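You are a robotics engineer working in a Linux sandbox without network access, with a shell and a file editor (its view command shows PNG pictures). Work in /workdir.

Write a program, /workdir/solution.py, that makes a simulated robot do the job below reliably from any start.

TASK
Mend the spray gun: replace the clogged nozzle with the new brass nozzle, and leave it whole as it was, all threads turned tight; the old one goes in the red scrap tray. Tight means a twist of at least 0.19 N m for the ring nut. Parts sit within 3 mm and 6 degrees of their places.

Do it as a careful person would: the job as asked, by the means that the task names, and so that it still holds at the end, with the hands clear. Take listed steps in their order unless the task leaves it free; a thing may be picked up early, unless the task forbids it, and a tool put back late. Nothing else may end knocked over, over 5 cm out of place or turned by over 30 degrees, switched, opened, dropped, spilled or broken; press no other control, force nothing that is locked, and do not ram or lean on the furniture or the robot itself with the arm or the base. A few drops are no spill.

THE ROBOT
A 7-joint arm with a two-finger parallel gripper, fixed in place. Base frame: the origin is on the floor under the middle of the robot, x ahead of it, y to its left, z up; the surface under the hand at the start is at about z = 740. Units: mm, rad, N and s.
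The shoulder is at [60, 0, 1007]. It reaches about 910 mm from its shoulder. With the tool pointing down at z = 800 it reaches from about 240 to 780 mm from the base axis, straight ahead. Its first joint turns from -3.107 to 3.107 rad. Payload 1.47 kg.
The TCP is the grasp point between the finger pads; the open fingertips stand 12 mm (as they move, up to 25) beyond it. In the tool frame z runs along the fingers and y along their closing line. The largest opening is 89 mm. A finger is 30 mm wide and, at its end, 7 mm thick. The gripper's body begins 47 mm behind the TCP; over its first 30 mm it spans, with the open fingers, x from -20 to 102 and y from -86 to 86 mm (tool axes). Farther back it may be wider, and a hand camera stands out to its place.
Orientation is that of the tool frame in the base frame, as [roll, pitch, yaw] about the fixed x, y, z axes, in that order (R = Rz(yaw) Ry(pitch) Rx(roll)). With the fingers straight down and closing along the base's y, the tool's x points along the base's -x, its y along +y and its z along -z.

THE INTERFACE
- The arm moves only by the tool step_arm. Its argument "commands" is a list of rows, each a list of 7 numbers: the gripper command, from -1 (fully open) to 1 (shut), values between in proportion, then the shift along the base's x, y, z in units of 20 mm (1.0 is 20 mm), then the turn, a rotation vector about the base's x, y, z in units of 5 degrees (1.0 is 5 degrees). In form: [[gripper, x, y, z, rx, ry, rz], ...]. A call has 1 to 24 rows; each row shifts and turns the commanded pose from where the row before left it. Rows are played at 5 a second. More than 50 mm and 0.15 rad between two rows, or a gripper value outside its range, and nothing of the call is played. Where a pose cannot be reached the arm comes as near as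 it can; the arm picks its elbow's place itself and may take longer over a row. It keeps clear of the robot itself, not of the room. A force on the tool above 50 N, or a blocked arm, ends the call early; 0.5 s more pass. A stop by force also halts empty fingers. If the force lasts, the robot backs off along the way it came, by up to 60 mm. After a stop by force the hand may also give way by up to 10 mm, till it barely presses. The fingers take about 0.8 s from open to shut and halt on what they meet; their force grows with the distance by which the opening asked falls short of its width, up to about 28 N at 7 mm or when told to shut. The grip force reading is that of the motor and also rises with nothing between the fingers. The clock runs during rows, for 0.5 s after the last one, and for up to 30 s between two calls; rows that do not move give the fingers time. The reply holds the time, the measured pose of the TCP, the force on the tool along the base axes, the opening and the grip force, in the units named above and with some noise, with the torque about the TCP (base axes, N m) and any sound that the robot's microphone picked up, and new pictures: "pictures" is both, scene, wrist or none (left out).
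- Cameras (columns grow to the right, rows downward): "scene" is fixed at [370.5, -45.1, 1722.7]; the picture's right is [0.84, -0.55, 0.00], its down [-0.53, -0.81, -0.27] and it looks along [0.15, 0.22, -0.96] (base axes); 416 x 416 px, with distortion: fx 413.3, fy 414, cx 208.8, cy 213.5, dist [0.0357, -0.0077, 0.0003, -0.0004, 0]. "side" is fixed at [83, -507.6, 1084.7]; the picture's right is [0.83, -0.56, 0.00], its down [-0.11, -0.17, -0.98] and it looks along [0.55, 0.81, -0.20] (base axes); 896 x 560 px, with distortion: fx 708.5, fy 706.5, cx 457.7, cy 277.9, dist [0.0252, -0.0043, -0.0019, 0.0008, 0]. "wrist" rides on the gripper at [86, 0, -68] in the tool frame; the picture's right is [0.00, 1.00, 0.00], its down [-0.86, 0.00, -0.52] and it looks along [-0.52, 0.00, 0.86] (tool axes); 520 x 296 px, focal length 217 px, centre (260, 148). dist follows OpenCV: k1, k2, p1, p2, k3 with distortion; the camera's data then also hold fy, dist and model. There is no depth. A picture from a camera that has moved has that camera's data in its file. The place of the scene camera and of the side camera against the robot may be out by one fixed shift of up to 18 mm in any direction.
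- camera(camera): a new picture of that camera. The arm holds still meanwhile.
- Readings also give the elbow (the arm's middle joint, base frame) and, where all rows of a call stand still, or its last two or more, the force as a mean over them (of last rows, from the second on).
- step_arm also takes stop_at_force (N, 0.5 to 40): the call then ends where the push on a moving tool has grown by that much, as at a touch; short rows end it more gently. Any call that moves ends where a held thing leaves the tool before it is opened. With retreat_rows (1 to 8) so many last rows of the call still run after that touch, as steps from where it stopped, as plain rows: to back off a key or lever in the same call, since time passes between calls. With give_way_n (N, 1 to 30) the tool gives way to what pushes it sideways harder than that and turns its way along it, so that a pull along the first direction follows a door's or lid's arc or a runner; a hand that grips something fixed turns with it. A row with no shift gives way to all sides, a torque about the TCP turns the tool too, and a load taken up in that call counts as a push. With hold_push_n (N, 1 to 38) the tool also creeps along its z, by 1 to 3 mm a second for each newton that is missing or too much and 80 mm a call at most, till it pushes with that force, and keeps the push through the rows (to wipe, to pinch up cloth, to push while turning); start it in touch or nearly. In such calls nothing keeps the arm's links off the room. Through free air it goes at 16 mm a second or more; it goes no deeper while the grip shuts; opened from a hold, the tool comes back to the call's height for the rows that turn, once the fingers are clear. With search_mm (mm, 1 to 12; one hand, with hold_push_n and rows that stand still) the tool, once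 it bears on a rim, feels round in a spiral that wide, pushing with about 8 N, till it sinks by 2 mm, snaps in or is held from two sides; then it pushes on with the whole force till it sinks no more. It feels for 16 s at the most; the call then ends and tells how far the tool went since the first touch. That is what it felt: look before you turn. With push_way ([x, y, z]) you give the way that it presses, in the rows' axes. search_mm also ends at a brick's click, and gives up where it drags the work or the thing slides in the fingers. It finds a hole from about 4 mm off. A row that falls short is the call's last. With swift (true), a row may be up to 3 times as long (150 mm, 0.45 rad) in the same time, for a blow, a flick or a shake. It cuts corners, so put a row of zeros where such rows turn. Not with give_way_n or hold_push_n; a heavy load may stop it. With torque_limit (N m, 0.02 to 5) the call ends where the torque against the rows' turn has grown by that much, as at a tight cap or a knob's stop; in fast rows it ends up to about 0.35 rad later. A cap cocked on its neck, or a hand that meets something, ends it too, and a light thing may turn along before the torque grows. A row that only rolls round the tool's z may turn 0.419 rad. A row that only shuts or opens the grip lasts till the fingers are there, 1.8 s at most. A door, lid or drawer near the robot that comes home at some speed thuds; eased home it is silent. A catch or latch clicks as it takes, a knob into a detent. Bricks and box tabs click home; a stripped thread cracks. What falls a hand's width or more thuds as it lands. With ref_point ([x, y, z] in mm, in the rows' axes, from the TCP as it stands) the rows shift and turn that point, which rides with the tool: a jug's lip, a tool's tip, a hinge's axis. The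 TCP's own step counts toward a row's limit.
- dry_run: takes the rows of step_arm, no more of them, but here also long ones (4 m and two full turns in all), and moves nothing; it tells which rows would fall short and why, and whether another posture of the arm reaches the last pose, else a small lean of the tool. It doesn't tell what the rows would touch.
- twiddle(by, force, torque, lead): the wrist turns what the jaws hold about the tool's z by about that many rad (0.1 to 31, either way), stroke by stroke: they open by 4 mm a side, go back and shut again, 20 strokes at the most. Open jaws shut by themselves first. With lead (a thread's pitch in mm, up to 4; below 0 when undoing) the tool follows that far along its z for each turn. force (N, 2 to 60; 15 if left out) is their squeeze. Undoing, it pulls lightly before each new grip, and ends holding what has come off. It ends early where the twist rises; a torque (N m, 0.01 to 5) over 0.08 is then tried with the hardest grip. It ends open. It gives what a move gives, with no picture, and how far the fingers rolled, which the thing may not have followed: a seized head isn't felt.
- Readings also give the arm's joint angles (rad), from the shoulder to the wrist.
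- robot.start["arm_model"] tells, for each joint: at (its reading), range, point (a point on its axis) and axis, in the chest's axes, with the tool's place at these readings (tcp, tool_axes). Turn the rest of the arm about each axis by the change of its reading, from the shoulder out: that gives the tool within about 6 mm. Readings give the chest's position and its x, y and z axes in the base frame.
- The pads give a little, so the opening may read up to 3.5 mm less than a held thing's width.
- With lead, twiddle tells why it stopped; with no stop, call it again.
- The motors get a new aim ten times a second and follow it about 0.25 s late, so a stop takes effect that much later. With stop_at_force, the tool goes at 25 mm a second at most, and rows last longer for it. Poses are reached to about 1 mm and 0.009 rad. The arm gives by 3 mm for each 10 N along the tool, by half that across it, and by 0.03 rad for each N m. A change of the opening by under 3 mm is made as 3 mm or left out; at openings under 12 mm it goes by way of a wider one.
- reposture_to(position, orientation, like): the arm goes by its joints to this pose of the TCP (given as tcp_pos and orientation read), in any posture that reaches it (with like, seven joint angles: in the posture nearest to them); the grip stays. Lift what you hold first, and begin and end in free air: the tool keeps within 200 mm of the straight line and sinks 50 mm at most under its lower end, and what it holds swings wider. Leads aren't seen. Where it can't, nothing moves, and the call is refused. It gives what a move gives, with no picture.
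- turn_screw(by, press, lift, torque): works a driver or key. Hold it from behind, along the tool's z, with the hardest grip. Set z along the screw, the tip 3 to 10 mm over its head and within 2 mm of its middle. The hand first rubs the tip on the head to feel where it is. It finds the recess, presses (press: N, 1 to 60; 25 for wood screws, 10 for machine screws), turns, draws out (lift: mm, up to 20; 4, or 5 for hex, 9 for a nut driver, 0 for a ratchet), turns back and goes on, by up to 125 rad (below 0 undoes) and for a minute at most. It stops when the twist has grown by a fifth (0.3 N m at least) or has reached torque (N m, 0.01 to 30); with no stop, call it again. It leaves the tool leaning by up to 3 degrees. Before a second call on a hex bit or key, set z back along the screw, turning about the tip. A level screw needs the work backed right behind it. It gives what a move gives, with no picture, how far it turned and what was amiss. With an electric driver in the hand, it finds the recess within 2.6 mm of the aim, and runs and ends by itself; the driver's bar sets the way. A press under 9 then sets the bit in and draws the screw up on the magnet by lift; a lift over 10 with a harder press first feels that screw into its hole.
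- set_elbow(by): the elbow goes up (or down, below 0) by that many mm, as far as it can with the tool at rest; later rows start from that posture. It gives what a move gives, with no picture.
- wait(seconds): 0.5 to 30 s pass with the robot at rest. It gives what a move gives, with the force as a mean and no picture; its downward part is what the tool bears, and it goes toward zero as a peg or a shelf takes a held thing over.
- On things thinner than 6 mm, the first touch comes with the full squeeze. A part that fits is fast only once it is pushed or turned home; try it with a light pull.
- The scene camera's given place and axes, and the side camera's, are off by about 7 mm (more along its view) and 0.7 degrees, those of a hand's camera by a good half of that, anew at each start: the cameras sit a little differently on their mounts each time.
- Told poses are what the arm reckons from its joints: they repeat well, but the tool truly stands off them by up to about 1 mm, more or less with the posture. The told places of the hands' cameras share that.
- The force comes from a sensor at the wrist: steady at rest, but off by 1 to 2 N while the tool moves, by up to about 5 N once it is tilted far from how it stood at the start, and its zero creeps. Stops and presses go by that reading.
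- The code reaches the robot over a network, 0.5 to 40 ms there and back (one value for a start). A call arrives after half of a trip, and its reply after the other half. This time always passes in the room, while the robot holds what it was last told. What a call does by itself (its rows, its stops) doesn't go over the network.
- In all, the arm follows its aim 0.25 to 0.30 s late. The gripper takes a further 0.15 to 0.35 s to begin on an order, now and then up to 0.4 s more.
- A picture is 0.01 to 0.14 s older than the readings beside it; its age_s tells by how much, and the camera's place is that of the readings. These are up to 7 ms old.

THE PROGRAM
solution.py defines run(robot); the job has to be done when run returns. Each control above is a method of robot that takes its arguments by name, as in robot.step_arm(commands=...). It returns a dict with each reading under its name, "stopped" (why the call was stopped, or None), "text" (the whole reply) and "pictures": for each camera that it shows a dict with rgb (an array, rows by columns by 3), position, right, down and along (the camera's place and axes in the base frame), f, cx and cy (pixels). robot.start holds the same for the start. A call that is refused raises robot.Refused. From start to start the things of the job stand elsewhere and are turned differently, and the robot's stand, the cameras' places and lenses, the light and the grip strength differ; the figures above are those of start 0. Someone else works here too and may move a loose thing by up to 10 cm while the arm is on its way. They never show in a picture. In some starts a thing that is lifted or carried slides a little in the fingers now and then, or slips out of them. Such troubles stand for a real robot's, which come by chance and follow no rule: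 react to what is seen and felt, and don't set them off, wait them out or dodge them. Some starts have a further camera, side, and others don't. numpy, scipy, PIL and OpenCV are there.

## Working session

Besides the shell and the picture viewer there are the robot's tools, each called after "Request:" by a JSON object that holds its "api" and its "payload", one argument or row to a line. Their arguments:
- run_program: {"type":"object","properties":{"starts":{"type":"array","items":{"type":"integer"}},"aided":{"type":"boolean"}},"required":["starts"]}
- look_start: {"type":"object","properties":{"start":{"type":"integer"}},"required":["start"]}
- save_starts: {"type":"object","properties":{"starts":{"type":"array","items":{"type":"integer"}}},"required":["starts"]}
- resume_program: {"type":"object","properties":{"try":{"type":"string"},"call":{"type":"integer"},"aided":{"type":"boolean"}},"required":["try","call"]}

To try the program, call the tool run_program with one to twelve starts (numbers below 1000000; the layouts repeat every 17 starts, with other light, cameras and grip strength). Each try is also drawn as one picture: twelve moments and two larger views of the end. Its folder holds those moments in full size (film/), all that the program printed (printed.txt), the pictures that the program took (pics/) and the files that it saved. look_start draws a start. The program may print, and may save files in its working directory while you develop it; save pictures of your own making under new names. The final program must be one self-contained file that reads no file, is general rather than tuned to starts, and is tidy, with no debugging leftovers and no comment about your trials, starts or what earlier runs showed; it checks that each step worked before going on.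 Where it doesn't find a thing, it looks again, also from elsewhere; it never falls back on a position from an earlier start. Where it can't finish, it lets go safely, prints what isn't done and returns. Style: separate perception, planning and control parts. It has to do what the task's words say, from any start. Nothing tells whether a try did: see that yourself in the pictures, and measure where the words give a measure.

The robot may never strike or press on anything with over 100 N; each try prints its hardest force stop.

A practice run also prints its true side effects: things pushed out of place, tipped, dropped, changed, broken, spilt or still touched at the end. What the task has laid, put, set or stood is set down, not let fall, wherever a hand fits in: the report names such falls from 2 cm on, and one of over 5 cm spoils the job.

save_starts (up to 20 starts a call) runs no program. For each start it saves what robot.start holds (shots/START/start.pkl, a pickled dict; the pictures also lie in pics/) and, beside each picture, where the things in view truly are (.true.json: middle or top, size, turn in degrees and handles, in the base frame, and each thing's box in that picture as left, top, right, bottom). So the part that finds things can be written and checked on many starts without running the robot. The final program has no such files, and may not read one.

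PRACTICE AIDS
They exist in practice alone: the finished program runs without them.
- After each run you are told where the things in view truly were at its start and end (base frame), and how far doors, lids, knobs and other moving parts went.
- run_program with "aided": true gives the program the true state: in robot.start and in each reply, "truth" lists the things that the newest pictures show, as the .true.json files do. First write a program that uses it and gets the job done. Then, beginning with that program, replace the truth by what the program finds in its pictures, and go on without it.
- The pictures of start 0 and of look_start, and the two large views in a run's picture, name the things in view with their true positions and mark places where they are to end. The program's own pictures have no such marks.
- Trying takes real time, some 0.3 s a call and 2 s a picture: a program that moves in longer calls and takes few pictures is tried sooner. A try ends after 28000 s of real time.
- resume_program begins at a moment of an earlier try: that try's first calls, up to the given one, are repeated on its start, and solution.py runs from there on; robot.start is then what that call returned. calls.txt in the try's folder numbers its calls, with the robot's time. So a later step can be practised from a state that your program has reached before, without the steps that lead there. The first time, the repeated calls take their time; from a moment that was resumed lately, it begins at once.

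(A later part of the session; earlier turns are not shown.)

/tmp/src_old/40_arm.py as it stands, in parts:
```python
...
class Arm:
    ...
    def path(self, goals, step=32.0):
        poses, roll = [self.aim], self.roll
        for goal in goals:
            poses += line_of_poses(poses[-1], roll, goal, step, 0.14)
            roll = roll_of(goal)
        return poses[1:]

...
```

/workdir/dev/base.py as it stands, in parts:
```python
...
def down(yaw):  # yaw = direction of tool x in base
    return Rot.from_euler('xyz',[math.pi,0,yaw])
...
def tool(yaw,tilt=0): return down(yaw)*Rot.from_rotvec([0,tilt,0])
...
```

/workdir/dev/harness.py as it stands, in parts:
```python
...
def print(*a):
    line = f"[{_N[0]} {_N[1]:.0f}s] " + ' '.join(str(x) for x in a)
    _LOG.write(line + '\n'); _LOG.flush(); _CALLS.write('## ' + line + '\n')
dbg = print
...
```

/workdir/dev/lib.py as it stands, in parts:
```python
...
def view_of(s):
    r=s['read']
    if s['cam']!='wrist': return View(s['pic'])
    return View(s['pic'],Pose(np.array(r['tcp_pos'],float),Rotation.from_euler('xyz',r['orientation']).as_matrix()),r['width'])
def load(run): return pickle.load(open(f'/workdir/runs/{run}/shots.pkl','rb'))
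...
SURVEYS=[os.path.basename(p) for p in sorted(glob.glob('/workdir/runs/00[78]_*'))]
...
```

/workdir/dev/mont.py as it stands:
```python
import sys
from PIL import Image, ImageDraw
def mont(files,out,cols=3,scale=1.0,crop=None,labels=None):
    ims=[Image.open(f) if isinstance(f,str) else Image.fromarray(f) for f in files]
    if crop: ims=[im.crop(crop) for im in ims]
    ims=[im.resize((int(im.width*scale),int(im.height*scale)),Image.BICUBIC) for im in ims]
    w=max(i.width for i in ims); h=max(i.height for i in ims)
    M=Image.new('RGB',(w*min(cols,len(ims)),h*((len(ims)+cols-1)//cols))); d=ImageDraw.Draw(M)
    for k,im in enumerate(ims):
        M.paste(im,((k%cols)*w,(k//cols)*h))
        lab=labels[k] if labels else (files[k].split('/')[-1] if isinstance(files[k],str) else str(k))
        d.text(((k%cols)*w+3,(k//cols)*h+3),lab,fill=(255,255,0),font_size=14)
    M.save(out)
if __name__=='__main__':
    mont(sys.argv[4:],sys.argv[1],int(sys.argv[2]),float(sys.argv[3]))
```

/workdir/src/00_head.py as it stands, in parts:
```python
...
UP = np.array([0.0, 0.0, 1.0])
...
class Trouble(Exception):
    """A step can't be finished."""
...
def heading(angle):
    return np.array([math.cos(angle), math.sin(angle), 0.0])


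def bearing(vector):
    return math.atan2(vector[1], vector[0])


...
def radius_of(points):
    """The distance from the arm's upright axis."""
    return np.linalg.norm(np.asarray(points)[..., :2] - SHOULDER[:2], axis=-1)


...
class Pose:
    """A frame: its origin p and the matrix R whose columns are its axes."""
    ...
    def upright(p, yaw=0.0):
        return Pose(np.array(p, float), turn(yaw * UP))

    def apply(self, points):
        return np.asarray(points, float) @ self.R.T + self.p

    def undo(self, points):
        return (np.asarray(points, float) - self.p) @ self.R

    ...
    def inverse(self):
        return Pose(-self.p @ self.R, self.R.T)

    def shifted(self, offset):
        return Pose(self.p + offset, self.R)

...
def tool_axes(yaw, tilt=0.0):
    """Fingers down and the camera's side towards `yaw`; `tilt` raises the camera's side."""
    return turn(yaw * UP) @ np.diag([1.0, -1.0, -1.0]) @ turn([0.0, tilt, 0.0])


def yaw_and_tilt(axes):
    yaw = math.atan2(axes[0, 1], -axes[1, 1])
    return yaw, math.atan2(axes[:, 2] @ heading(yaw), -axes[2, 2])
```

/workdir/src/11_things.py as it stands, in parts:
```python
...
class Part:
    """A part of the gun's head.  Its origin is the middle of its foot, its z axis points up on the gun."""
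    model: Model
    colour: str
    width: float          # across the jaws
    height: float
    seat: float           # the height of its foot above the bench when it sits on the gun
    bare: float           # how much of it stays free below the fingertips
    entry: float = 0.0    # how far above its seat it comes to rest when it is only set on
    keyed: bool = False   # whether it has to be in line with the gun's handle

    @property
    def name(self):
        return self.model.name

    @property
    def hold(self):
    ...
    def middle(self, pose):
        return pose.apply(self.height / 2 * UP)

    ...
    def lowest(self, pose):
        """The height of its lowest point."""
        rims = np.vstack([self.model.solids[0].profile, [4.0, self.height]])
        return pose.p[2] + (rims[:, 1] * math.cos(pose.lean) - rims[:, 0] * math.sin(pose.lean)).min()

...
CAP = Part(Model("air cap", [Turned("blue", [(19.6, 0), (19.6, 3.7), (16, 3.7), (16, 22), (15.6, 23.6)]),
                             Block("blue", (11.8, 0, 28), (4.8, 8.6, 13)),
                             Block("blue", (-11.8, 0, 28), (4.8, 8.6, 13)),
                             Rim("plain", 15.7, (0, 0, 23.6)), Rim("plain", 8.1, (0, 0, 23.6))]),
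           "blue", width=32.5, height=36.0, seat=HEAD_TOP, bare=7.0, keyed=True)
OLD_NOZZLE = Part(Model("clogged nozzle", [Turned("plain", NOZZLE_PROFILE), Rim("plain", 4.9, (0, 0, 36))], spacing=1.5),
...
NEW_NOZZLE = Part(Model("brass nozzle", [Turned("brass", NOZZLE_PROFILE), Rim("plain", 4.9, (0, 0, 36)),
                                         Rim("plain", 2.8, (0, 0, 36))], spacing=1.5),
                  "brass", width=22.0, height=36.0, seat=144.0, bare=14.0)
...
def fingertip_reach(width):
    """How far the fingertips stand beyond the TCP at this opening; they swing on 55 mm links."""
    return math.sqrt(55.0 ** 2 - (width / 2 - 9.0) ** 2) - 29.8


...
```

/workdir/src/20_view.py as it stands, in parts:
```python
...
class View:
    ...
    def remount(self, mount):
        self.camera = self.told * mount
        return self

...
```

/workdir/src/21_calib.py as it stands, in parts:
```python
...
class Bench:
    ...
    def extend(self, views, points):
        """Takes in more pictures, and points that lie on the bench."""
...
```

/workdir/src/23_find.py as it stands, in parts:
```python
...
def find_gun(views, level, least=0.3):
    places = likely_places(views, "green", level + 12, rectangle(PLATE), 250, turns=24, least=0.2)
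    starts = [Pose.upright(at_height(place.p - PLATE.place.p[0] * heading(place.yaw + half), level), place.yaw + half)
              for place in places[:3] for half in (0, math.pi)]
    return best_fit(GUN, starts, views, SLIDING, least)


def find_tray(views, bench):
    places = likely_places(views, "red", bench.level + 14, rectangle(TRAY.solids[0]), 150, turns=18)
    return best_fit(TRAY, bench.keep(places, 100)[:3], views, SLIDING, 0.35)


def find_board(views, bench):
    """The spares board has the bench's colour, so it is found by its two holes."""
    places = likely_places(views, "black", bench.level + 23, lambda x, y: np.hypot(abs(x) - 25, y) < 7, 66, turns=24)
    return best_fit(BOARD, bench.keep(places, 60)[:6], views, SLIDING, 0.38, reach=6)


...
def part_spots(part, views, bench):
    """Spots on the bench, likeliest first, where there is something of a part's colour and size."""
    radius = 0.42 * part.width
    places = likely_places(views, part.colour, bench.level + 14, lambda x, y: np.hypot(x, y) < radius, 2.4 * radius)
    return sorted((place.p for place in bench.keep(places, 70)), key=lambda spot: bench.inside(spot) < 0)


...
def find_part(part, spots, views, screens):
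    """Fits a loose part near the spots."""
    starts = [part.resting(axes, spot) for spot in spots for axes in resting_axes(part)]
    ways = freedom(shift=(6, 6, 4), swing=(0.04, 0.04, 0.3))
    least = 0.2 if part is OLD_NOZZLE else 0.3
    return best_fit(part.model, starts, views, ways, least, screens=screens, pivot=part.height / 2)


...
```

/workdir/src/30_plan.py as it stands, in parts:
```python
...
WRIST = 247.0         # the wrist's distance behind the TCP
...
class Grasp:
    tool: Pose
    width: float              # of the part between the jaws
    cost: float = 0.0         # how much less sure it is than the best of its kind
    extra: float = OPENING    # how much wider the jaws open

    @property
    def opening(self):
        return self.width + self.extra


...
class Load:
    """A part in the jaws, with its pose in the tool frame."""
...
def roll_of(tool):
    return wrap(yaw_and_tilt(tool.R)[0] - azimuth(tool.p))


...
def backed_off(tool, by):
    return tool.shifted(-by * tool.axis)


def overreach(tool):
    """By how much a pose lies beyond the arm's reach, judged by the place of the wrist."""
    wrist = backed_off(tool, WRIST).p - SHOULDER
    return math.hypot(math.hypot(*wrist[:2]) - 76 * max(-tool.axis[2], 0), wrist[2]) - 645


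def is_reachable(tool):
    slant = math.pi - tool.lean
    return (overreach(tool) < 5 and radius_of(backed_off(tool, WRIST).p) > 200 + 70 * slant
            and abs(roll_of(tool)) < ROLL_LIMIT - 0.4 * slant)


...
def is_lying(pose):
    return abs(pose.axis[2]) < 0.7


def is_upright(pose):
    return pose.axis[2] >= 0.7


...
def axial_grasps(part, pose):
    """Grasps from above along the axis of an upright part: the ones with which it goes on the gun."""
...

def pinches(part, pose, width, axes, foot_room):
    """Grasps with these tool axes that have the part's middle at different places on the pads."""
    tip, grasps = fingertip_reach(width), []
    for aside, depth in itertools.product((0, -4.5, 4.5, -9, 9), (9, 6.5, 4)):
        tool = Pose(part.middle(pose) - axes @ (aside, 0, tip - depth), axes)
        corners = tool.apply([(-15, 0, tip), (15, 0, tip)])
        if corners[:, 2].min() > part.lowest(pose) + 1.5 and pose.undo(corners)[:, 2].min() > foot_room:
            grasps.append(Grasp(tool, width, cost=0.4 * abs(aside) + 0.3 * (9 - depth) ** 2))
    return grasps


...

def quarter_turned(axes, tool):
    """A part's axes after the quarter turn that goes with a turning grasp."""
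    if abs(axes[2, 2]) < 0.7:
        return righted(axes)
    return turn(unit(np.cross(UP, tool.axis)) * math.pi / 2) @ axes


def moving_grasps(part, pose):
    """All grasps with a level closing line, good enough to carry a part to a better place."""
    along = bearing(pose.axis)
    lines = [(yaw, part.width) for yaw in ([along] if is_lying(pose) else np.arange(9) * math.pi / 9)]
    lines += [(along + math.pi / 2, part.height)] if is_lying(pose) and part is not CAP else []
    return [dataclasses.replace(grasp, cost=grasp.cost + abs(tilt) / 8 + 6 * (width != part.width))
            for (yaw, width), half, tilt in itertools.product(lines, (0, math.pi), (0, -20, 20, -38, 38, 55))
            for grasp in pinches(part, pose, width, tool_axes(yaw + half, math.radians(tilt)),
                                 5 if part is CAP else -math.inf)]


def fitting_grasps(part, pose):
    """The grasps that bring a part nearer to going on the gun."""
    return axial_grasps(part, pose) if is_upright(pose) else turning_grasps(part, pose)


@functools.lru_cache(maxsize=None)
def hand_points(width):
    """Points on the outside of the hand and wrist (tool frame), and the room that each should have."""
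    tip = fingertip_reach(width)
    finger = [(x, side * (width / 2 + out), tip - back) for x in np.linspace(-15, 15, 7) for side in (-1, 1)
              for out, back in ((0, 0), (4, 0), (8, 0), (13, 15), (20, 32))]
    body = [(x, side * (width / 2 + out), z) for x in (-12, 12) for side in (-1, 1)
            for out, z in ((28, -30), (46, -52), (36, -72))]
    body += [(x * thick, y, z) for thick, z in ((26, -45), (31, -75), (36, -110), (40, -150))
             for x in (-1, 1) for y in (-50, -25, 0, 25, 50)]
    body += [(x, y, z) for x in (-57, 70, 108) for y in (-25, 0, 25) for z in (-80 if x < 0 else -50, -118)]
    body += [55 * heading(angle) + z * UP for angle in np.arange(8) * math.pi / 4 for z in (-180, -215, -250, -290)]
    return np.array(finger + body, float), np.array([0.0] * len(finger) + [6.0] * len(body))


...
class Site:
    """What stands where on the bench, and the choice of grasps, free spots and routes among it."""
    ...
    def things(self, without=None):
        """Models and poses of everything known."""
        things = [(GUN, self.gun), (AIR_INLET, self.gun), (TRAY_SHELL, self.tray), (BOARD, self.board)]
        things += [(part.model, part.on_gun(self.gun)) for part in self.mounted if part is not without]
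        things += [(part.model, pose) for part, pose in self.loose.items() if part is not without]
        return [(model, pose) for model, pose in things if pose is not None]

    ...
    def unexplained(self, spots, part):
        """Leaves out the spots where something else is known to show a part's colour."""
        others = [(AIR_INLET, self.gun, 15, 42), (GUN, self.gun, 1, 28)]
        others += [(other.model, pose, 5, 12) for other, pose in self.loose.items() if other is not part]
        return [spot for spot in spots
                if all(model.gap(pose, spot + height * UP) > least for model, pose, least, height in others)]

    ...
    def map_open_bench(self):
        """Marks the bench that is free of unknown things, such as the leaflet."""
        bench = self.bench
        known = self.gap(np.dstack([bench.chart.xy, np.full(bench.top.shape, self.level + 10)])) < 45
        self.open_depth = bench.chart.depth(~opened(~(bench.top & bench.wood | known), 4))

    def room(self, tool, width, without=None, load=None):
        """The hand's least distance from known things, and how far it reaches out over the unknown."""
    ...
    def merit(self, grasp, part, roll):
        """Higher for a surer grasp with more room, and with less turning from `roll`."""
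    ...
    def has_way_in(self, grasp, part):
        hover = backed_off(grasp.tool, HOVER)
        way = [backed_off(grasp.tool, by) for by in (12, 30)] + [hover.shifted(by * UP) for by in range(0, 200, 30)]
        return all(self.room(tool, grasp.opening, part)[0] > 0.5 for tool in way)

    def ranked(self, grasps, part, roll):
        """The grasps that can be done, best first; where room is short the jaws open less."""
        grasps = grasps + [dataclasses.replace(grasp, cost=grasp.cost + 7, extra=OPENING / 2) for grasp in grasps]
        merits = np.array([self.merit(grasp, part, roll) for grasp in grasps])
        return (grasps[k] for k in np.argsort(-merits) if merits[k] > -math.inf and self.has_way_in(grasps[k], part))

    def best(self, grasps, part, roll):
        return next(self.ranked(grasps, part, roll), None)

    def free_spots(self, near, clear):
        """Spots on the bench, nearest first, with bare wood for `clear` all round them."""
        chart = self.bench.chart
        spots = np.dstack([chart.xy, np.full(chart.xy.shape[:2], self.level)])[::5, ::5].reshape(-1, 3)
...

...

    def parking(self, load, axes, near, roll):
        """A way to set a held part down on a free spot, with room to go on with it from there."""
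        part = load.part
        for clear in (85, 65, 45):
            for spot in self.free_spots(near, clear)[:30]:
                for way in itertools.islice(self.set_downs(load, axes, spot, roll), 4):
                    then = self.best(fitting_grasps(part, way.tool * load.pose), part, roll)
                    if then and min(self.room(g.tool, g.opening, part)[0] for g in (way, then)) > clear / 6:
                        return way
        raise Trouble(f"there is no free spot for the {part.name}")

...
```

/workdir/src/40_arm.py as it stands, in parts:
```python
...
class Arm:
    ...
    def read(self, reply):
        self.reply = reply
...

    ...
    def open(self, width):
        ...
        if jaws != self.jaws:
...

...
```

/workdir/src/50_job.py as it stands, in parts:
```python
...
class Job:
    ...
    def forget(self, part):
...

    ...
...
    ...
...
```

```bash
        site.gun = fit.pose

    def look_at_tray(self):
        """Brings the hand over the tray and measures where it stands.  Returns the picture."""
        arm, site = self.arm, self.site
        for _ in range(TRIES):
            self.travel(within_reach(hand_at(site.tray.p + 120 * UP, np.clip(arm.roll, -1.5, 1.5))))
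            view = arm.look()
            self.check_hold()
            surveys = map(self.survey, self.survey_centres(site.tray.p))
            fits = (find_tray(views, site.bench) for views in itertools.chain([[view]], surveys))
            fit = next(filter(None, fits), None)
            dbg("tray", fit and (fit.pose.p - site.tray.p, round(fit.support, 2), round(scrap_area(view, fit.pose))))
            if fit is None:
                break
            moved, site.tray = flat_distance(fit.pose.p, site.tray.p), fit.pose
            if moved < 10:
                return view
        raise Trouble("the scrap tray can't be found")

    def two_views(self, spot):
        """Pictures of a spot from two sides, from as near as there is room."""
        arm, site = self.arm, self.site
        first = np.clip(arm.roll, -1.9, 1.9)
        for height in (105, 150, 230, 290):
            tools = [within_reach(hand_at(spot + height * UP, roll))
                     for roll in (first, first - math.copysign(1.7, first))]
            rooms = np.array([site.room(tool, arm.width) for tool in line_of_poses(tools[0], first, tools[1], 30, 0.2)])
            if rooms[:, 0].min() > 12 and rooms[:, 1].max() < 40:
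                break
        views = []
        for tool in tools:
            self.travel(tool)
            views.append(arm.look())
        return views

    def examine(self, part, spot):
        """Looks closely at a spot.  Returns the part's pose if it lies there or near by."""
        site = self.site
        for _ in range(3):
            views = self.two_views(spot)
            board = find_board(views, site.bench)
            site.board = board.pose if board else site.board
            spots = [spot] if part is OLD_NOZZLE else site.unexplained(part_spots(part, views, site.bench), part)
            spots = [at_height(near, z) for near in spots[:3] if flat_distance(near, spot) < 200
                     for z in {site.level, site.support(near)}]
            fit = find_part(part, spots, views, site.things(part))
            dbg("examine", part.name, spot, spots, fit and round(fit.support, 2))
            if fit is None or flat_distance(part.middle(fit.pose), spot) < 35:
                break
            spot = at_height(part.middle(fit.pose), site.level)
        return fit and fit.pose

    def examine_head(self, *parts):
        """The poses of these parts on the gun's head; None for one that isn't there."""
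        site = self.site
        views = self.two_views(at_height(site.gun.p, site.gun.p[2] + HEAD_HOVER - 105))
        screens = [(part.model, part.on_gun(site.gun)) for part in parts]
        site.gun = fit_model(GUN, site.gun, views, SLIDING, reach=6, screens=screens).pose
        fits = [find_on_head(part, site.gun, views, site.things(part)) for part in parts]
        for part, fit in zip(parts, fits): dbg("head", part.name, site.gun.p, fit and (fit.pose.p - part.on_gun(site.gun).p, round(math.degrees(fit.pose.lean), 1), round(math.degrees(wrap(fit.pose.yaw - site.gun.yaw)), 1), round(fit.support, 2)))
        return [fit and fit.pose for fit in fits]

    def likely_spots(self, part, hints):
        """Spots to look at for a part, as they come up.  The old nozzle has the bench's colour and shows as a change."""
        site = self.site
        if part is OLD_NOZZLE:
            for _ in range(2):
                views = self.views_from([view.tool for view in self.first_views])
                views = [mark_changes(view, first, site.level) for view, first in zip(views, self.first_views)]
                yield from site.unexplained(part_spots(part, views, site.bench), part)[:4]
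        else:
            yield from hints
            for centre in self.survey_centres(hints[0] if hints else site.gun.p):
                yield from site.unexplained(part_spots(part, self.survey(centre), site.bench), part)[:4]

    def locate(self, part):
        """Finds a loose part, wherever it has got to."""
        site, hints = self.site, self.hints.get(part, [])
        pose = self.examine_head(part)[0] if any(flat_distance(spot, site.gun.p) < 45 for spot in hints) else None
        pose = pose or next(filter(None, (self.examine(part, spot) for spot in self.likely_spots(part, hints))), None)
        if pose is None:
            raise Trouble(f"the {part.name} can't be found")
        site.loose[part] = pose
        dbg("located", part.name, part.middle(pose), round(math.degrees(pose.lean), 1), round(math.degrees(bearing(pose.axis))))

    def forget(self, part):
        """Keeps a part's place as no more than a hint."""
        self.hints[part] = [at_height(part.middle(self.site.loose.pop(part)), self.site.level)]

    # -- taking and setting down -----------------------------------------------

    def grip(self, part, pose, grasp):
        """Goes in to a grasp, shuts the jaws and checks that the part is between them."""
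        arm, tool = self.arm, grasp.tool
        start = arm.aim
        arm.move(backed_off(tool, min(36.0, (tool.p - start.p) @ tool.axis)), step=15)
        if arm.feel(tool, force=4.0):
            if (tool.p - arm.tool.p) @ tool.axis > 3:
                arm.move(start, step=10)
                raise Mishap(f"the fingers met something on the way to the {part.name}")
            arm.move(backed_off(arm.aim, 1.5))
        in_hand = arm.tool.inverse() * pose
        arm.shut()
        if not arm.holds(grasp.width):
            arm.open(grasp.opening)
            arm.move(start, step=10)
            raise Mishap(f"the jaws didn't shut on the {part.name}")
        self.load = Load(part, in_hand.shifted([0, -part.middle(in_hand)[1], 0]), grasp)

    def draw_off(self, part):
        """Lifts a held part straight off the gun's head, giving way where it binds."""
        arm = self.arm
        for _ in range(4):
            arm.comply()
            bound = arm.feel(Pose(at_height(arm.aim.p, self.site.gun.p[2] + HEAD_HOVER), arm.aim.R), force=5.0)
            self.check_hold()
            if not bound or arm.tool.p[2] > self.site.gun.p[2] + HEAD_HOVER - 8:
                return
        raise Trouble(f"the {part.name} is stuck on the gun")

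    def pick_loose(self, part, grasp):
        """Takes a loose part, after a last look from just behind the grasp."""
        arm, site = self.arm, self.site
        pose = site.loose[part]
        arm.open(grasp.opening)
        site.failed.append(grasp.tool)
        self.travel(within_reach(backed_off(grasp.tool, HOVER)))
        ways = freedom((4, 4, 0), (0, 0, 0.15 if part.keyed or is_lying(pose) else 0))
        fit = fit_model(part.model, pose, [arm.look()], ways, reach=8, screens=site.things(part), pivot=part.height / 2)
        shift = part.middle(fit.pose) - part.middle(pose)
        dbg("pick", part.name, shift, round(fit.support, 2), round(roll_of(grasp.tool), 2), round(math.degrees(yaw_and_tilt(grasp.tool.R)[1])), grasp.opening, np.array(site.room(grasp.tool, grasp.opening, part)))
        self.forget(part)
        if fit.support < (0.15 if part is OLD_NOZZLE else 0.25) or np.linalg.norm(shift) > 5:
            raise Mishap(f"the {part.name} isn't where it was")
        arm.zero_force()
        self.grip(part, fit.pose, dataclasses.replace(grasp, tool=grasp.tool.shifted(shift)))
        site.failed.pop()
        if site.is_on_head(pose):
            self.draw_off(part)
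        else:
            self.rise()

    def pick_from_gun(self, part):
        arm, site = self.arm, self.site
        roll = -STROKE / 2 if part is RING else np.clip(arm.roll, -1.5, 1.5)
        arm.open(part.width + OPENING)
        self.look_at_gun(roll)
        pose = part.on_gun(site.gun)
        self.grip(part, pose, Grasp(hand_at(pose.p + part.hold * UP, roll), part.width))
        if part is RING:
            self.unscrew()
        site.mounted.remove(part)
        self.draw_off(part)

    def pick(self, part, to_fit=False):
        """Takes a part from wherever it is.  One that is `to_fit` is first moved and stood up as need be."""
        arm, site = self.arm, self.site
        if self.load and to_fit and (arm.tool * self.load.pose).lean + math.pi - arm.tool.lean > 0.3:
            self.park()
        if self.load:
            return
        if part in site.mounted:
            return self.pick_from_gun(part)
        for _ in range(TRIES):
            if part not in site.loose:
                self.locate(part)
            pose = site.loose[part]
            fitting = site.best(fitting_grasps(part, pose), part, arm.roll) if to_fit or is_upright(pose) else None
            grasp = fitting or site.best(moving_grasps(part, pose), part, arm.roll)
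            if grasp is None:
                raise Trouble(f"there is no room to take the {part.name}")
            self.pick_loose(part, grasp)
            if not to_fit or fitting and is_upright(pose):
                return
            self.park(quarter_turned(pose.R, grasp.tool) if fitting else None)
            self.forget(part)
        raise Trouble(f"the {part.name} can't be stood up")

    def set_down(self, way, level):
        """Lowers the held part till it stands on the level, lets go of it and backs off."""
        arm, site, tool, part = self.arm, self.site, way.tool, self.load.part
        site.failed.append(tool)
        self.travel(tool.shifted(30 * UP))
        touched = arm.feel(tool.shifted(-8 * UP))
        self.check_hold()
        dbg("set down", part.name, touched, arm.tool.p - tool.p, round(roll_of(tool), 2), round(math.degrees(yaw_and_tilt(tool.R)[1])))
        if not touched or arm.tool.p[2] > tool.p[2] + 20:
            arm.move(tool.shifted(HOVER * UP), step=15)
            raise Mishap(f"the {part.name} didn't come to stand where it should")
        site.failed.pop()
        pose = arm.tool * self.load.pose
        site.loose[part] = part.resting(righted(pose.R) if is_upright(pose) else pose.R,
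                                        at_height(part.middle(pose), level))
        self.load = None
        arm.open(way.opening)
        self.rise()

    def park(self, axes=None):
        """Sets the held part down on a free spot on the robot's side, as it is held or with the given axes."""
        arm, site = self.arm, self.site
        if axes is None:
            held = arm.tool * self.load.pose
            axes = righted(held.R) if is_upright(held) else held.R
        near = arm.tool.p - 80 * heading(azimuth(arm.tool.p))
        self.set_down(site.parking(self.load, axes, near, arm.roll), site.level)

    # -- the ring nut ----------------------------------------------------------

    def regrip(self, back):
        self.arm.open(RING.width + 10)
        self.arm.spin(back)
        self.arm.shut()

    def unscrew(self):
        """Undoes the ring nut stroke by stroke, till a light pull lifts it."""
        arm = self.arm
        for _ in range(14):
            arm.comply()
            arm.spin(STROKE / 2 - arm.roll, lead=PITCH)
            arm.comply()
            top = arm.aim
            dbg("unscrew", arm.tool.p, arm.force)
            if not arm.feel(top.shifted(7 * UP), force=4.0):
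                return
            self.check_hold()
            arm.move(top)
            self.regrip(-STROKE)
        raise Trouble("the ring nut doesn't come off")

    def screw_on(self):
        """Runs the ring nut down its thread.  Returns whether it turned far enough before it got snug."""
        arm, turned = self.arm, 0.0
        for _ in range(12):
            arm.comply(push=2.0)
            before = arm.roll
            free = arm.spin(-STROKE / 2 - before, rate=0.3 if turned < 14 else 0.14, lead=PITCH, torque_limit=SNUG)
            turned += before - arm.roll
            dbg("screw", arm.tool.p, arm.force, round(arm.twist, 2), round(turned, 2), arm.reply["stopped"])
            if not free:
                return turned > 0.7 * math.tau * RING.entry / PITCH
            arm.comply()
            self.regrip(STROKE)
        return False

    def tighten(self):
        """Turns the snug ring nut on in small steps, pressing the gun on the bench.  Returns the twist reached."""
        arm, most = self.arm, 0.0
        if arm.roll < 0.6 - STROKE / 2:
            self.regrip(1.0)
        arm.comply(push=5.0)
        for _ in range(12):
            arm.spin(-0.04)
            arm.rest()
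            most = max(most, arm.twist)
            dbg("tight", round(arm.twist, 2), round(roll_of(arm.tool), 3), arm.force, arm.width)
            if most > TIGHT - 0.015:
                break
        return most

    # -- the steps of the job --------------------------------------------------

    def take_off(self, part):
        """Takes a part off the gun and puts it on the bench."""
        site = self.site
        if not (self.load or part in site.mounted):
            self.locate(part)
            if not site.is_on_head(site.loose[part]):
                return
        self.pick(part)
        self.park()

    def scrap(self):
        """Sets the old nozzle down in the middle of the tray."""
        arm, site = self.arm, self.site
        self.pick(OLD_NOZZLE)
        held = arm.tool * self.load.pose
        self.look_at_tray()
        way = next(site.set_downs(self.load, held.R, site.tray.p + TRAY_FLOOR * UP, arm.roll), None)
        if way is None:
            self.park()
            raise Mishap("the old nozzle doesn't go into the tray as it is held")
        self.set_down(way, site.level + TRAY_FLOOR)
        self.scrapped = True

    def check_scrap(self):
        """Sees that the old nozzle is in the tray, and puts it there if it isn't."""
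        if not self.scrapped:
            self.scrap()
        if scrap_area(self.look_at_tray(), self.site.tray) < 120:
            self.scrapped = False
            self.forget(OLD_NOZZLE)
            raise Mishap("the old nozzle isn't in the tray")

    def measure_hold(self, view):
        """Measures how the held part sits in the jaws.  Returns whether it could."""
        fit = find_in_jaws(self.load.part, self.load.pose, view)
        dbg("hold", self.load.part.name, self.load.pose.p, fit and ((view.tool.inverse() * fit.pose).p, round(math.degrees(wrap(fit.pose.yaw - (view.tool * self.load.pose).yaw)), 1), round(fit.support, 2)))
        if fit:
            self.load.pose = view.tool.inverse() * fit.pose
        return fit is not None

    def set_on(self, roll):
        """Lowers the held part onto the gun's head, feeling for its place.  Returns whether it got there."""
        arm, site, part = self.arm, self.site, self.load.part
        top = arm.aim.p[2]
        tool = site.seating(self.load, roll).shifted(part.entry * UP)
        arm.move(Pose(at_height(tool.p, top), tool.R))
        for _ in range(4):
            touched = arm.feel(Pose(at_height(arm.aim.p, tool.p[2] - 5), arm.aim.R))
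            self.check_hold()
            dbg("set on", part.name, touched, arm.tool.p - tool.p, arm.force)
            if arm.tool.p[2] > tool.p[2] + 2.5:
                arm.search()
                self.check_hold()
                dbg("search", arm.tool.p - tool.p, arm.force, arm.reply["stopped"])
            self.measure_hold(arm.look())
            tool = site.seating(self.load, roll).shifted(part.entry * UP)
            if touched and arm.tool.p[2] < tool.p[2] + 2.5:
                return True
        return False

    def install(self, part):
        """Puts a part on the gun's head and sees that it sits right."""
        arm, site = self.arm, self.site
        self.pick(part, to_fit=True)
        roll = roll_of(site.seating(self.load, STROKE / 2 if part is RING else np.clip(arm.roll, -0.6, 0.6)))
        if not (self.measure_hold(self.look_at_gun(roll)) and self.set_on(roll)):
            self.draw_off(part)
            self.park()
            self.forget(part)
            raise Mishap(f"the {part.name} didn't go on")
        tight = part is RING and self.screw_on() and self.tighten() >= TIGHT_ENOUGH
        arm.comply()
        self.load = None
        arm.open(part.width + OPENING)
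        site.mounted.append(part)
        if part is RING:
            return self.check_head(tight)
        pose, = self.examine_head(part)
        if not (pose and site.is_seated(part, pose)):
            site.mounted.remove(part)
            site.loose[part] = pose or part.on_gun(site.gun)
            if pose is None:
                self.forget(part)
            raise Mishap(f"the {part.name} doesn't sit right")

    def check_head(self, tight):
        """Sees that the ring nut and the cap sit right, and takes both off again if they don't."""
        poses = self.examine_head(CAP, RING)
        if not (tight and all(pose and self.site.is_seated(part, pose) for part, pose in zip((CAP, RING), poses))):
            print("the head isn't whole and tight; opening it again")
            for part in (RING, CAP):
                persevere(self.take_off, part)

    def mend(self):
        site = self.site
        persevere(self.get_bearings)
        persevere(self.locate, NEW_NOZZLE)
        persevere(self.take_off, RING)
        persevere(self.take_off, CAP)
        persevere(self.check_scrap)
        for part in (NEW_NOZZLE, CAP, RING, CAP, RING):
            if part not in site.mounted:
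                persevere(self.install, part)
        persevere(self.check_scrap)

    def leave(self):
        """Sets down whatever is still held, and takes the hand clear."""
        arm = self.arm
        with contextlib.suppress(Trouble):
            if self.load and self.load.part not in self.site.mounted:
                persevere(lambda: self.load and self.park())
        arm.open(max(arm.width + OPENING, 50))
        arm.move(within_reach(Pose(at_height(arm.aim.p, max(arm.aim.p[2], self.site.level + 290)), arm.aim.R)))

    def undone(self):
        missing = [part for part in (NEW_NOZZLE, CAP, RING) if part not in self.site.mounted]
        return ([f"the {part.name} isn't on the gun" for part in missing]
                + ([] if self.scrapped else ["the clogged nozzle isn't in the tray"]))


def run(robot):
    job = Job(robot)
    try:
        job.mend()
    except (Trouble, robot.Refused) as trouble:
        print(f"stopping: {trouble}")
    with contextlib.suppress(robot.Refused):
        job.leave()
    print("not done: " + "; ".join(job.undone()) if job.undone() else "the spray gun is mended")
EOF
sed -i 's/^import copy$/import contextlib\nimport copy\nimport dataclasses/' src/00_head.py
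cat > dev/build.sh <<'EOF'
#!/bin/sh
cd /workdir
if [ "$1" = final ]; then cat src/*.py | grep -v 'dbg(' > solution.py
else cat src/*.py dev/harness.py $1 > solution.py; fi
python -m py_compile solution.py && wc -l solution.py
EOF
sed -i 's/^_OLD = \[\]/dbg = print\n_OLD = []/' dev/harness.py
sed -i "s/^def view_of/dbg=print\ndef view_of/; s/ns\['print'\]=lambda \*a:None/ns['print']=ns['dbg']=lambda *a:None/" dev/lib.py
dev/build.sh; cat dev/t_plan.py
```

```text
1791 solution.py
from lib import *
C=pickle.load(open('calib5.pkl','rb'))
for run in SURVEYS:
    S=load(run); p,R,z,pts=C[run]; m=Pose(p,R); V=[view_of(s).remount(m) for s in S if s['cam']=='wrist']
    t0=time.time(); site=Site(); site.bench.level=z; site.bench.extend(V[:5],pts)
    site.gun=find_gun(V[:5],z).pose; site.tray=find_tray(V[:5],site.bench).pose; b=find_board(V[:5],site.bench); site.map_open_bench()
    t=tru(S,'brass nozzle'); J=Job.__new__(Job); J.site=site
    sp=J.unexplained(part_spots(NEW_NOZZLE,V[:5],site.bench),NEW_NOZZLE)
    o=[run,'board',b and round(b.support,2),[(p[:2]-t['centre'][:2]).round() for p in sp[:4]],len(sp)]
    site.board=find_board(V[9:11],site.bench).pose
    sp=J.unexplained(part_spots(NEW_NOZZLE,V[9:11],site.bench),NEW_NOZZLE); f=find_part(NEW_NOZZLE,sp[0],V[9:11],()); site.loose[NEW_NOZZLE]=f.pose
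    tool,op=site.grasp(NEW_NOZZLE,f.pose,0); o+=[len(sp),'grasp',tool and (round(roll_of(tool),1),op,np.array(site.room(tool,op,NEW_NOZZLE)),round(tool.p[2]-z))]
    ih=Pose(np.array([0,0,RING.hold]),np.diag([1.,-1,-1])); pk=site.parking(RING,ih,np.eye(3),site.gun.p,2.0); o+=['park',(pk.p-site.gun.p)[:2].round(),round(roll_of(pk),1),round(time.time()-t0,1)]
    print(*o)
```

```bash
cd /workdir/dev && cat > t_plan.py <<'EOF'
from lib import *
C=pickle.load(open('calib5.pkl','rb'))
def site_of(run):
    S=load(run); p,R,z,pts=C[run]; m=Pose(p,R); V=[view_of(s).remount(m) for s in S if s['cam']=='wrist']
    site=Site(); site.bench.level=z; site.bench.extend(V[:5],pts)
    site.gun=find_gun(V[:5],z).pose; site.tray=find_tray(V[:5],site.bench).pose
    site.board=find_board(V[9:11],site.bench).pose; site.map_open_bench()
    return site,V,S
def desc(site,g,part): return g and (round(roll_of(g.tool),1),round(math.degrees(yaw_and_tilt(g.tool.R)[1])),g.opening,round(g.cost,1),np.array(site.room(g.tool,g.opening,part)).round(1))
if __name__=='__main__':
  for run in SURVEYS:
    site,V,S=site_of(run); P=NEW_NOZZLE
    sp=site.unexplained(part_spots(P,V[9:11],site.bench),P); f=find_part(P,sp[:1],V[9:11],site.things()); site.loose[P]=f.pose
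    t0=time.time(); g=site.best(fitting_grasps(P,f.pose),P,0); t1=time.time(); g2=site.best(moving_grasps(P,f.pose),P,0); t2=time.time()
    o=[run,round(f.support,2),round(f.pose.lean,2),desc(site,g,P),desc(site,g2,P),round(t1-t0,1),round(t2-t1,1)]
    gg=g or g2; ld=Load(P,gg.tool.inverse()*f.pose,gg)
    pk=site.parking(ld,quarter_turned(f.pose.R,gg.tool) if g else f.pose.R,f.pose.p,0); o+=['park',desc(site,pk,P),round(radius_of(pk.tool.p)),round(time.time()-t2,1)]
    print(*o)
EOF
python t_plan.py
```

```text
007_start1 0.64 0.02 (0.0, 0, 36.0, 0, array([6.3, 0. ])) (-0.1, 20, 36.0, 6.1, array([10.,  0.])) 0.1 1.5 park (-0.2, 0, 36.0, 0.0, array([70.4,  0. ])) 614 0.1Traceback (most recent call last):
  File "/workdir/dev/t_plan.py", line 17, in <module>
    pk=site.parking(ld,quarter_turned(f.pose.R,gg.tool) if g else f.pose.R,f.pose.p,0); o+=['park',desc(site,pk,P),round(radius_of(pk.tool.p)),round(time.time()-t2,1)]
  File "/workdir/src/30_plan.py", line 285, in parking
    raise Trouble(f"there is no free spot for the {part.name}")
lib.Trouble: there is no free spot for the brass nozzle
```

```bash
cd /workdir/dev && cat > /tmp/v.py <<'EOF'
import sys; sys.path.insert(0,'/workdir/dev')
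import os; os.chdir('/workdir/dev')
from t_plan import *
site,V,S=site_of('007_start11'); P=NEW_NOZZLE
sp=site.unexplained(part_spots(P,V[9:11],site.bench),P); f=find_part(P,sp[:1],V[9:11],site.things()); site.loose[P]=f.pose
G=fitting_grasps(P,f.pose); print(len(G),f.pose.p,f.pose.axis)
for g in G: print(desc(site,g,P),is_reachable(g.tool),overreach(g.tool),radius_of(backed_off(g.tool,WRIST).p))
g=site.best(G,P,0); print(desc(site,g,P)); g=g or site.best(moving_grasps(P,f.pose),P,0); print(desc(site,g,P))
for c in (85,65,45): print(len(site.free_spots(f.pose.p,c)))
EOF
python /tmp/v.py
```

```text
0 [612.29 432.92 752.47] [ 0.1   0.99 -0.02]
None
(0.8, 0, 36.0, 1.8, array([17.7,  0. ]))
102
143
187
```

```bash
cd /workdir && python - <<'EOF'
p='src/30_plan.py'; s=open(p).read()
a=s.index('def pinches('); b=s.index('def quarter_turned')
s=s[:a]+'''def fingertip_corners(tool, width):
    return tool.apply([(x, 0, fingertip_reach(width)) for x in (-15, 15)])


def turning_grasps(part, pose):
    """Grasps from which a quarter turn about the closing line stands a lying part up, or lays a flipped one down.

    The hand leans over the side of the part that is to come up, so that it clears the bench before and after.
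    """
    lying, grasps = is_lying(pose), []
    more = (pose.lean - math.pi / 2) / 2 if lying else 0.0
    for side in [bearing(pose.axis)] if lying else np.arange(12) * math.pi / 6:
        for axes in (tool_axes(side, -math.radians(33) - more), tool_axes(side + math.pi, math.radians(57) + more)):
            tool = backed_off(Pose(part.middle(pose), axes), fingertip_reach(part.width) - 10)
            tool = tool.shifted(max(part.lowest(pose) + 1.3 - fingertip_corners(tool, part.width)[:, 2].min(), 0) * UP)
            short = part.foot_room - pose.undo(fingertip_corners(tool, part.width))[:, 2].min()
            grasps.append(Grasp(tool.shifted(max(short, 0) * lying * heading(side)), part.width))
    return grasps


'''+s[b:]
a=s.index('def moving_grasps('); b=s.index('def fitting_grasps')
s=s[:a]+'''def moving_grasps(part, pose):
    """Grasps of all kinds with a level closing line, good enough to carry a part to a better place."""
    along, grasps = bearing(pose.axis), []
    lines = [(yaw, part.width) for yaw in ([along] if is_lying(pose) else np.arange(6) * math.pi / 6)]
    lines += [(along + math.pi / 2, part.height)] if is_lying(pose) and part is not CAP else []
    for (yaw, width), half, tilt, aside, depth in itertools.product(
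            lines, (0, math.pi), (0, -20, 20, -36, 36, 55), (0, -5, 5, -10, 10), (9, 6.5, 4)):
        axes = tool_axes(yaw + half, math.radians(tilt))
        tool = Pose(part.middle(pose) - axes @ (aside, 0, fingertip_reach(width) - depth), axes)
        corners = fingertip_corners(tool, width)
        on_flange = part is CAP and pose.undo(corners)[:, 2].min() < part.foot_room
        if corners[:, 2].min() > part.lowest(pose) + 1.3 and not on_flange:
            cost = 0.4 * abs(aside) + 0.3 * (9 - depth) ** 2 + abs(tilt) / 8 + 6 * (width != part.width)
            grasps.append(Grasp(tool, width, cost))
    return grasps


'''+s[b:]
s=s.replace('''    body += [(x, y, z) for x in (-57, 70, 108) for y in (-25, 0, 25) for z in (-80 if x < 0 else -50, -118)]
''','''    body += [(x, y, z) for x, z in ((-57, -80), (-57, -118), (72, -72), (97, -56), (113, -87)) for y in (-25, 0, 25)]
''')
open(p,'w').write(s)
p='src/11_things.py'; s=open(p).read()
s=s.replace('''    entry: float = 0.0 ''','''    foot_room: float = 1.5  # the least that does
    entry: float = 0.0 ''')
s=s.replace("bare=7.0, keyed=True","bare=7.0, foot_room=5.0, keyed=True")
open(p,'w').write(s)
EOF
cd dev && python t_plan.py
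```

```text
007_start1 0.64 0.02 (0.0, 0, 36.0, 0, array([6.3, 0. ])) (0.0, -20, 36.0, 4.4, array([6.1, 0. ])) 0.1 1.0 park (-0.2, 0, 36.0, 0.0, array([70.4,  0. ])) 614 0.1
007_start11 0.51 1.59 None (0.8, 0, 36.0, 0.0, array([13.2,  0. ])) 0.0 0.1 park (0.8, 0, 36.0, 0.0, array([61.6,  0. ])) 519 0.1
008_start0 0.64 0.01 (1.0, 0, 36.0, 0, array([6.2, 0. ])) (0.8, 20, 36.0, 6.5, array([7.4, 0. ])) 0.1 0.9 park (-0.2, 0, 36.0, 0.0, array([61.6,  0. ])) 624 0.1
008_start12 0.68 0.01 (-0.1, 0, 36.0, 0, array([13., 19.])) (-0.1, 0, 36.0, 0.0, array([11.6, 20.5])) 0.1 0.8 park (0.2, 0, 36.0, 0.0, array([65.3,  0. ])) 570 0.1
008_start13 0.53 1.59 (-0.3, 58, 36.0, 0.0, array([20.9, 71.2])) (-0.3, 0, 36.0, 0.0, array([13.7,  0. ])) 0.0 0.2 park (-1.5, -34, 36.0, 0.0, array([15.6,  0. ])) 591 0.1
008_start2 0.68 0.01 (1.2, 0, 36.0, 0, array([9.3, 0. ])) (1.2, 0, 36.0, 4.0, array([13.9,  0. ])) 0.1 1.0 park (0.0, 0, 36.0, 0.0, array([68.1,  0. ])) 474 0.1Traceback (most recent call last):
  File "/workdir/dev/t_plan.py", line 17, in <module>
    pk=site.parking(ld,quarter_turned(f.pose.R,gg.tool) if g else f.pose.R,f.pose.p,0); o+=['park',desc(site,pk,P),round(radius_of(pk.tool.p)),round(time.time()-t2,1)]
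  File "/workdir/src/30_plan.py", line 290, in parking
    raise Trouble(f"there is no free spot for the {part.name}")
lib.Trouble: there is no free spot for the brass nozzle
```

```bash
cd /workdir && python - <<'EOF'
p='src/30_plan.py'; s=open(p).read()
s=s.replace('''    width: float              # of the part between the jaws
    cost: float = 0.0         # how much less sure it is than the best of its kind
''','''    width: float              # of the part between the jaws
    kind: str = "axial"       # or "turning" or "moving"
    cost: float = 0.0         # how much less it is liked than the best
''')
s=s.replace("grasps.append(Grasp(tool.shifted(max(short, 0) * lying * heading(side)), part.width))",'grasps.append(Grasp(tool.shifted(max(short, 0) * lying * heading(side)), part.width, "turning"))')
s=s.replace("cost = 0.4 * abs(aside)","cost = 12 + 0.4 * abs(aside)").replace("grasps.append(Grasp(tool, width, cost))",'grasps.append(Grasp(tool, width, "moving", cost))')
a=s.index('def fitting_grasps'); b=s.index('@functools.lru_cache')
s=s[:a]+s[b:]
s=s.replace('''    def best(self, grasps, part, roll):
        return next(self.ranked(grasps, part, roll), None)
''','''    def grasp(self, part, pose, roll, to_fit):
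        """The best grasp of a loose part, or None.  One that is `to_fit` on the gun has to come upright."""
        direct = axial_grasps(part, pose) if is_upright(pose) else turning_grasps(part, pose) if to_fit else []
        return next(self.ranked(direct + moving_grasps(part, pose), part, roll), None)
''')
s=s.replace('''                    then = self.best(fitting_grasps(part, way.tool * load.pose), part, roll)
                    if then and min(self.room(g.tool, g.opening, part)[0] for g in (way, then)) > clear / 6:
                        return way
''','''                    gap, overhang = self.room(way.tool, way.opening, part)
                    if gap > clear / 7 and overhang < 100 - clear and self.can_go_on(part, way.tool * load.pose):
                        return way
''')
s=s.replace('''    def parking(self''','''    def can_go_on(self, part, pose):
        """Whether a part at this pose is upright or can be stood up from there, with room to spare."""
        return is_upright(pose) or any(self.merit(grasp, part, 0.0) > 20 and self.has_way_in(grasp, part)
                                       for grasp in turning_grasps(part, pose))

    def parking(self''')
open(p,'w').write(s)
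p='src/50_job.py'; s=open(p).read()
a=s.index('            fitting = site.best('); b=s.index('            self.forget(part)\n        raise Trouble(f"the {part.name} can\'t be stood up")')
s=s[:a]+'''            grasp = site.grasp(part, pose, arm.roll, to_fit)
            if grasp is None:
                raise Trouble(f"there is no room to take the {part.name}")
            self.pick_loose(part, grasp)
            if grasp.kind == "axial" or not to_fit:
                return
            self.park(quarter_turned(pose.R, grasp.tool) if grasp.kind == "turning" else None)
'''+s[b:]
s=s.replace('''        if self.load and to_fit and (arm.tool * self.load.pose).lean + math.pi - arm.tool.lean > 0.3:
''','''        if self.load and to_fit and self.load.grasp.kind != "axial":
''')
s=s.replace('dbg("pick", part.name,','dbg("pick", grasp.kind, part.name,')
open(p,'w').write(s)
p='dev/t_plan.py'; s=open(p).read()
a=s.index('    t0=time.time()')
s=s[:a]+'''    t0=time.time(); g=site.grasp(P,f.pose,0,True); t1=time.time()
    o=[run,round(f.support,2),round(f.pose.lean,2),g.kind,desc(site,g,P),round(t1-t0,1)]
    ld=Load(P,g.tool.inverse()*f.pose,g); del site.loose[P]
    pk=site.parking(ld,quarter_turned(f.pose.R,g.tool) if g.kind=='turning' else f.pose.R,f.pose.p,0); o+=['park',desc(site,pk,P),round(radius_of(pk.tool.p)),round(time.time()-t1,1)]
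    print(*o)
'''
open(p,'w').write(s)
EOF
dev/build.sh; cd dev && python t_plan.py
```

```text
1799 solution.py
007_start1 0.64 0.02 axial (0.0, 0, 36.0, 0, array([6.3, 0. ])) 1.1 park (-0.2, 0, 36.0, 0.0, array([70.4,  0. ])) 614 0.0
007_start11 0.51 1.59 moving (0.8, 0, 36.0, 12.0, array([13.2,  0. ])) 0.1 park (0.3, 0, 36.0, 0.0, array([59.9,  0. ])) 519 0.0
008_start0 0.64 0.01 axial (1.0, 0, 36.0, 0, array([6.2, 0. ])) 0.9 park (-0.2, 0, 36.0, 0.0, array([61.6,  0. ])) 624 0.0
008_start12 0.68 0.01 axial (-0.1, 0, 36.0, 0, array([13., 19.])) 0.8 park (0.2, 0, 36.0, 0.0, array([65.3,  0. ])) 570 0.0
008_start13 0.53 1.59 moving (-0.3, 0, 36.0, 12.0, array([13.7,  0. ])) 0.2 park (0.7, 0, 36.0, 0.0, array([65.1,  0. ])) 552 0.3
008_start2 0.68 0.01 axial (1.2, 0, 36.0, 0, array([9.3, 0. ])) 1.1 park (0.2, 0, 36.0, 0.0, array([34.1,  0. ])) 500 0.0
008_start3 0.66 0.09 axial (0.4, 5, 36.0, 0, array([9.3, 0. ])) 1.1 park (-0.2, 5, 36.0, 0.0, array([24.5,  0. ])) 518 0.0
008_start5 0.52 1.55 moving (-0.3, 0, 36.0, 16.0, array([15.4,  0. ])) 0.2 park (0.7, 0, 36.0, 0.0, array([56.1,  0. ])) 391 0.1
008_start6 0.66 0.03 axial (-0.0, 0, 36.0, 0, array([6.2, 0. ])) 0.9 park (-0.1, 0, 36.0, 0.0, array([67.8,  0. ])) 587 0.0
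008_start9 0.51 1.52 moving (-0.4, 0, 36.0, 12.0, array([16.7,  0. ])) 0.1 park (-0.1, 0, 36.0, 0.0, array([57.8,  0. ])) 519 0.0
```

Request:
{"api": "run_program", "payload": {
  "starts": [1,5,0],
  "aided": true
}}

```text
start 1: the program ran to its end; ended at 364 s after 194 calls; force stops 0; side effects: none; picture: runs/015_start1/film.png
truly, at the start (base frame, mm): plaster spray gun middle [428.0, -522.0, 818.0], turned -132.0 degrees; brass nozzle middle [567.0, -313.0, 758.0], turned -98.0 degrees; air cap middle [456.0, -492.0, 914.0], turned -132.0 degrees; ring nut middle [456.0, -492.0, 893.0], turned -132.0 degrees; clogged nozzle middle [456.0, -492.0, 902.0], turned -132.0 degrees; gun scrap top [123.0, -592.0, 744.0], turned -114.0 degrees
truly, at the end (base frame, mm): plaster spray gun middle [428.0, -522.0, 818.0], turned -132.0 degrees; brass nozzle middle [455.0, -493.0, 902.0], turned -164.0 degrees; air cap middle [455.0, -493.0, 914.0], turned -132.0 degrees; ring nut middle [456.0, -492.0, 893.0], turned 50.0 degrees; clogged nozzle middle [124.0, -592.0, 762.0], turned -165.0 degrees; gun scrap top [123.0, -592.0, 744.0], turned -114.0 degrees; red scrap tray middle [123.0, -592.0, 752.0], turned -114.0 degrees; blue work shorts middle [119.0, -934.0, 773.0], its own corners (two of the hem, then the upper outer ends) [[79.0, -958.0, 741.0], [177.0, -1044.0, 741.0], [250.0, -969.0, 746.0], [164.0, -846.0, 742.0]], the middle of its top edge [187.0, -973.0, 741.0], 18% lying open

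start 5: the program ran to its end; ended at 442 s after 237 calls; force stops 0; side effects: none; picture: runs/015_start5/film.png
truly, at the start (base frame, mm): plaster spray gun middle [498.0, -182.0, 818.0], turned -160.0 degrees; brass nozzle middle [638.0, 50.0, 751.0], turned -102.0 degrees; air cap middle [536.0, -168.0, 914.0], turned -160.0 degrees; ring nut middle [536.0, -168.0, 893.0], turned -160.0 degrees; clogged nozzle middle [536.0, -168.0, 902.0], turned -160.0 degrees; gun scrap top [555.0, -435.0, 744.0], turned -90.0 degrees
truly, at the end (base frame, mm): plaster spray gun middle [498.0, -182.0, 818.0], turned -160.0 degrees; brass nozzle middle [536.0, -168.0, 902.0], turned -119.0 degrees; air cap middle [536.0, -168.0, 914.0], turned -159.0 degrees; ring nut middle [536.0, -168.0, 893.0], turned 25.0 degrees; clogged nozzle middle [556.0, -435.0, 762.0], turned 170.0 degrees; gun scrap top [556.0, -435.0, 744.0], turned -90.0 degrees; red scrap tray middle [556.0, -435.0, 752.0], turned -90.0 degrees; blue work shorts middle [744.0, -676.0, 773.0], its own corners (two of the hem, then the upper outer ends) [[734.0, -722.0, 741.0], [863.0, -713.0, 741.0], [862.0, -609.0, 746.0], [714.0, -583.0, 742.0]], the middle of its top edge [820.0, -656.0, 741.0], 18% lying open; spray gun leaflet middle [894.0, -232.0, 873.0], turned -87.0 degrees

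start 0: the program ran to its end; ended at 399 s after 220 calls; force stops 0; side effects: none; picture: runs/015_start0/film.png
truly, at the start (base frame, mm): plaster spray gun middle [517.0, 159.0, 818.0], turned -79.0 degrees; brass nozzle middle [545.0, 429.0, 758.0], turned 88.0 degrees; air cap middle [510.0, 198.0, 914.0], turned -79.0 degrees; ring nut middle [510.0, 198.0, 893.0], turned -79.0 degrees; clogged nozzle middle [510.0, 198.0, 902.0], turned -79.0 degrees; gun scrap top [587.0, -76.0, 744.0], turned -80.0 degrees
truly, at the end (base frame, mm): plaster spray gun middle [517.0, 159.0, 818.0], turned -79.0 degrees; brass nozzle middle [510.0, 199.0, 902.0], turned 47.0 degrees; air cap middle [510.0, 199.0, 914.0], turned -77.0 degrees; ring nut middle [510.0, 198.0, 893.0], turned -124.0 degrees; clogged nozzle middle [588.0, -76.0, 762.0], turned -170.0 degrees; gun scrap top [588.0, -76.0, 744.0], turned -80.0 degrees; red scrap tray middle [588.0, -76.0, 752.0], turned -80.0 degrees; blue work shorts middle [744.0, -327.0, 773.0], its own corners (two of the hem, then the upper outer ends) [[734.0, -372.0, 741.0], [863.0, -363.0, 741.0], [862.0, -259.0, 746.0], [714.0, -233.0, 742.0]], the middle of its top edge [820.0, -306.0, 741.0], 18% lying open; spray gun leaflet middle [882.0, 157.0, 873.0], turned -85.0 degrees
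```

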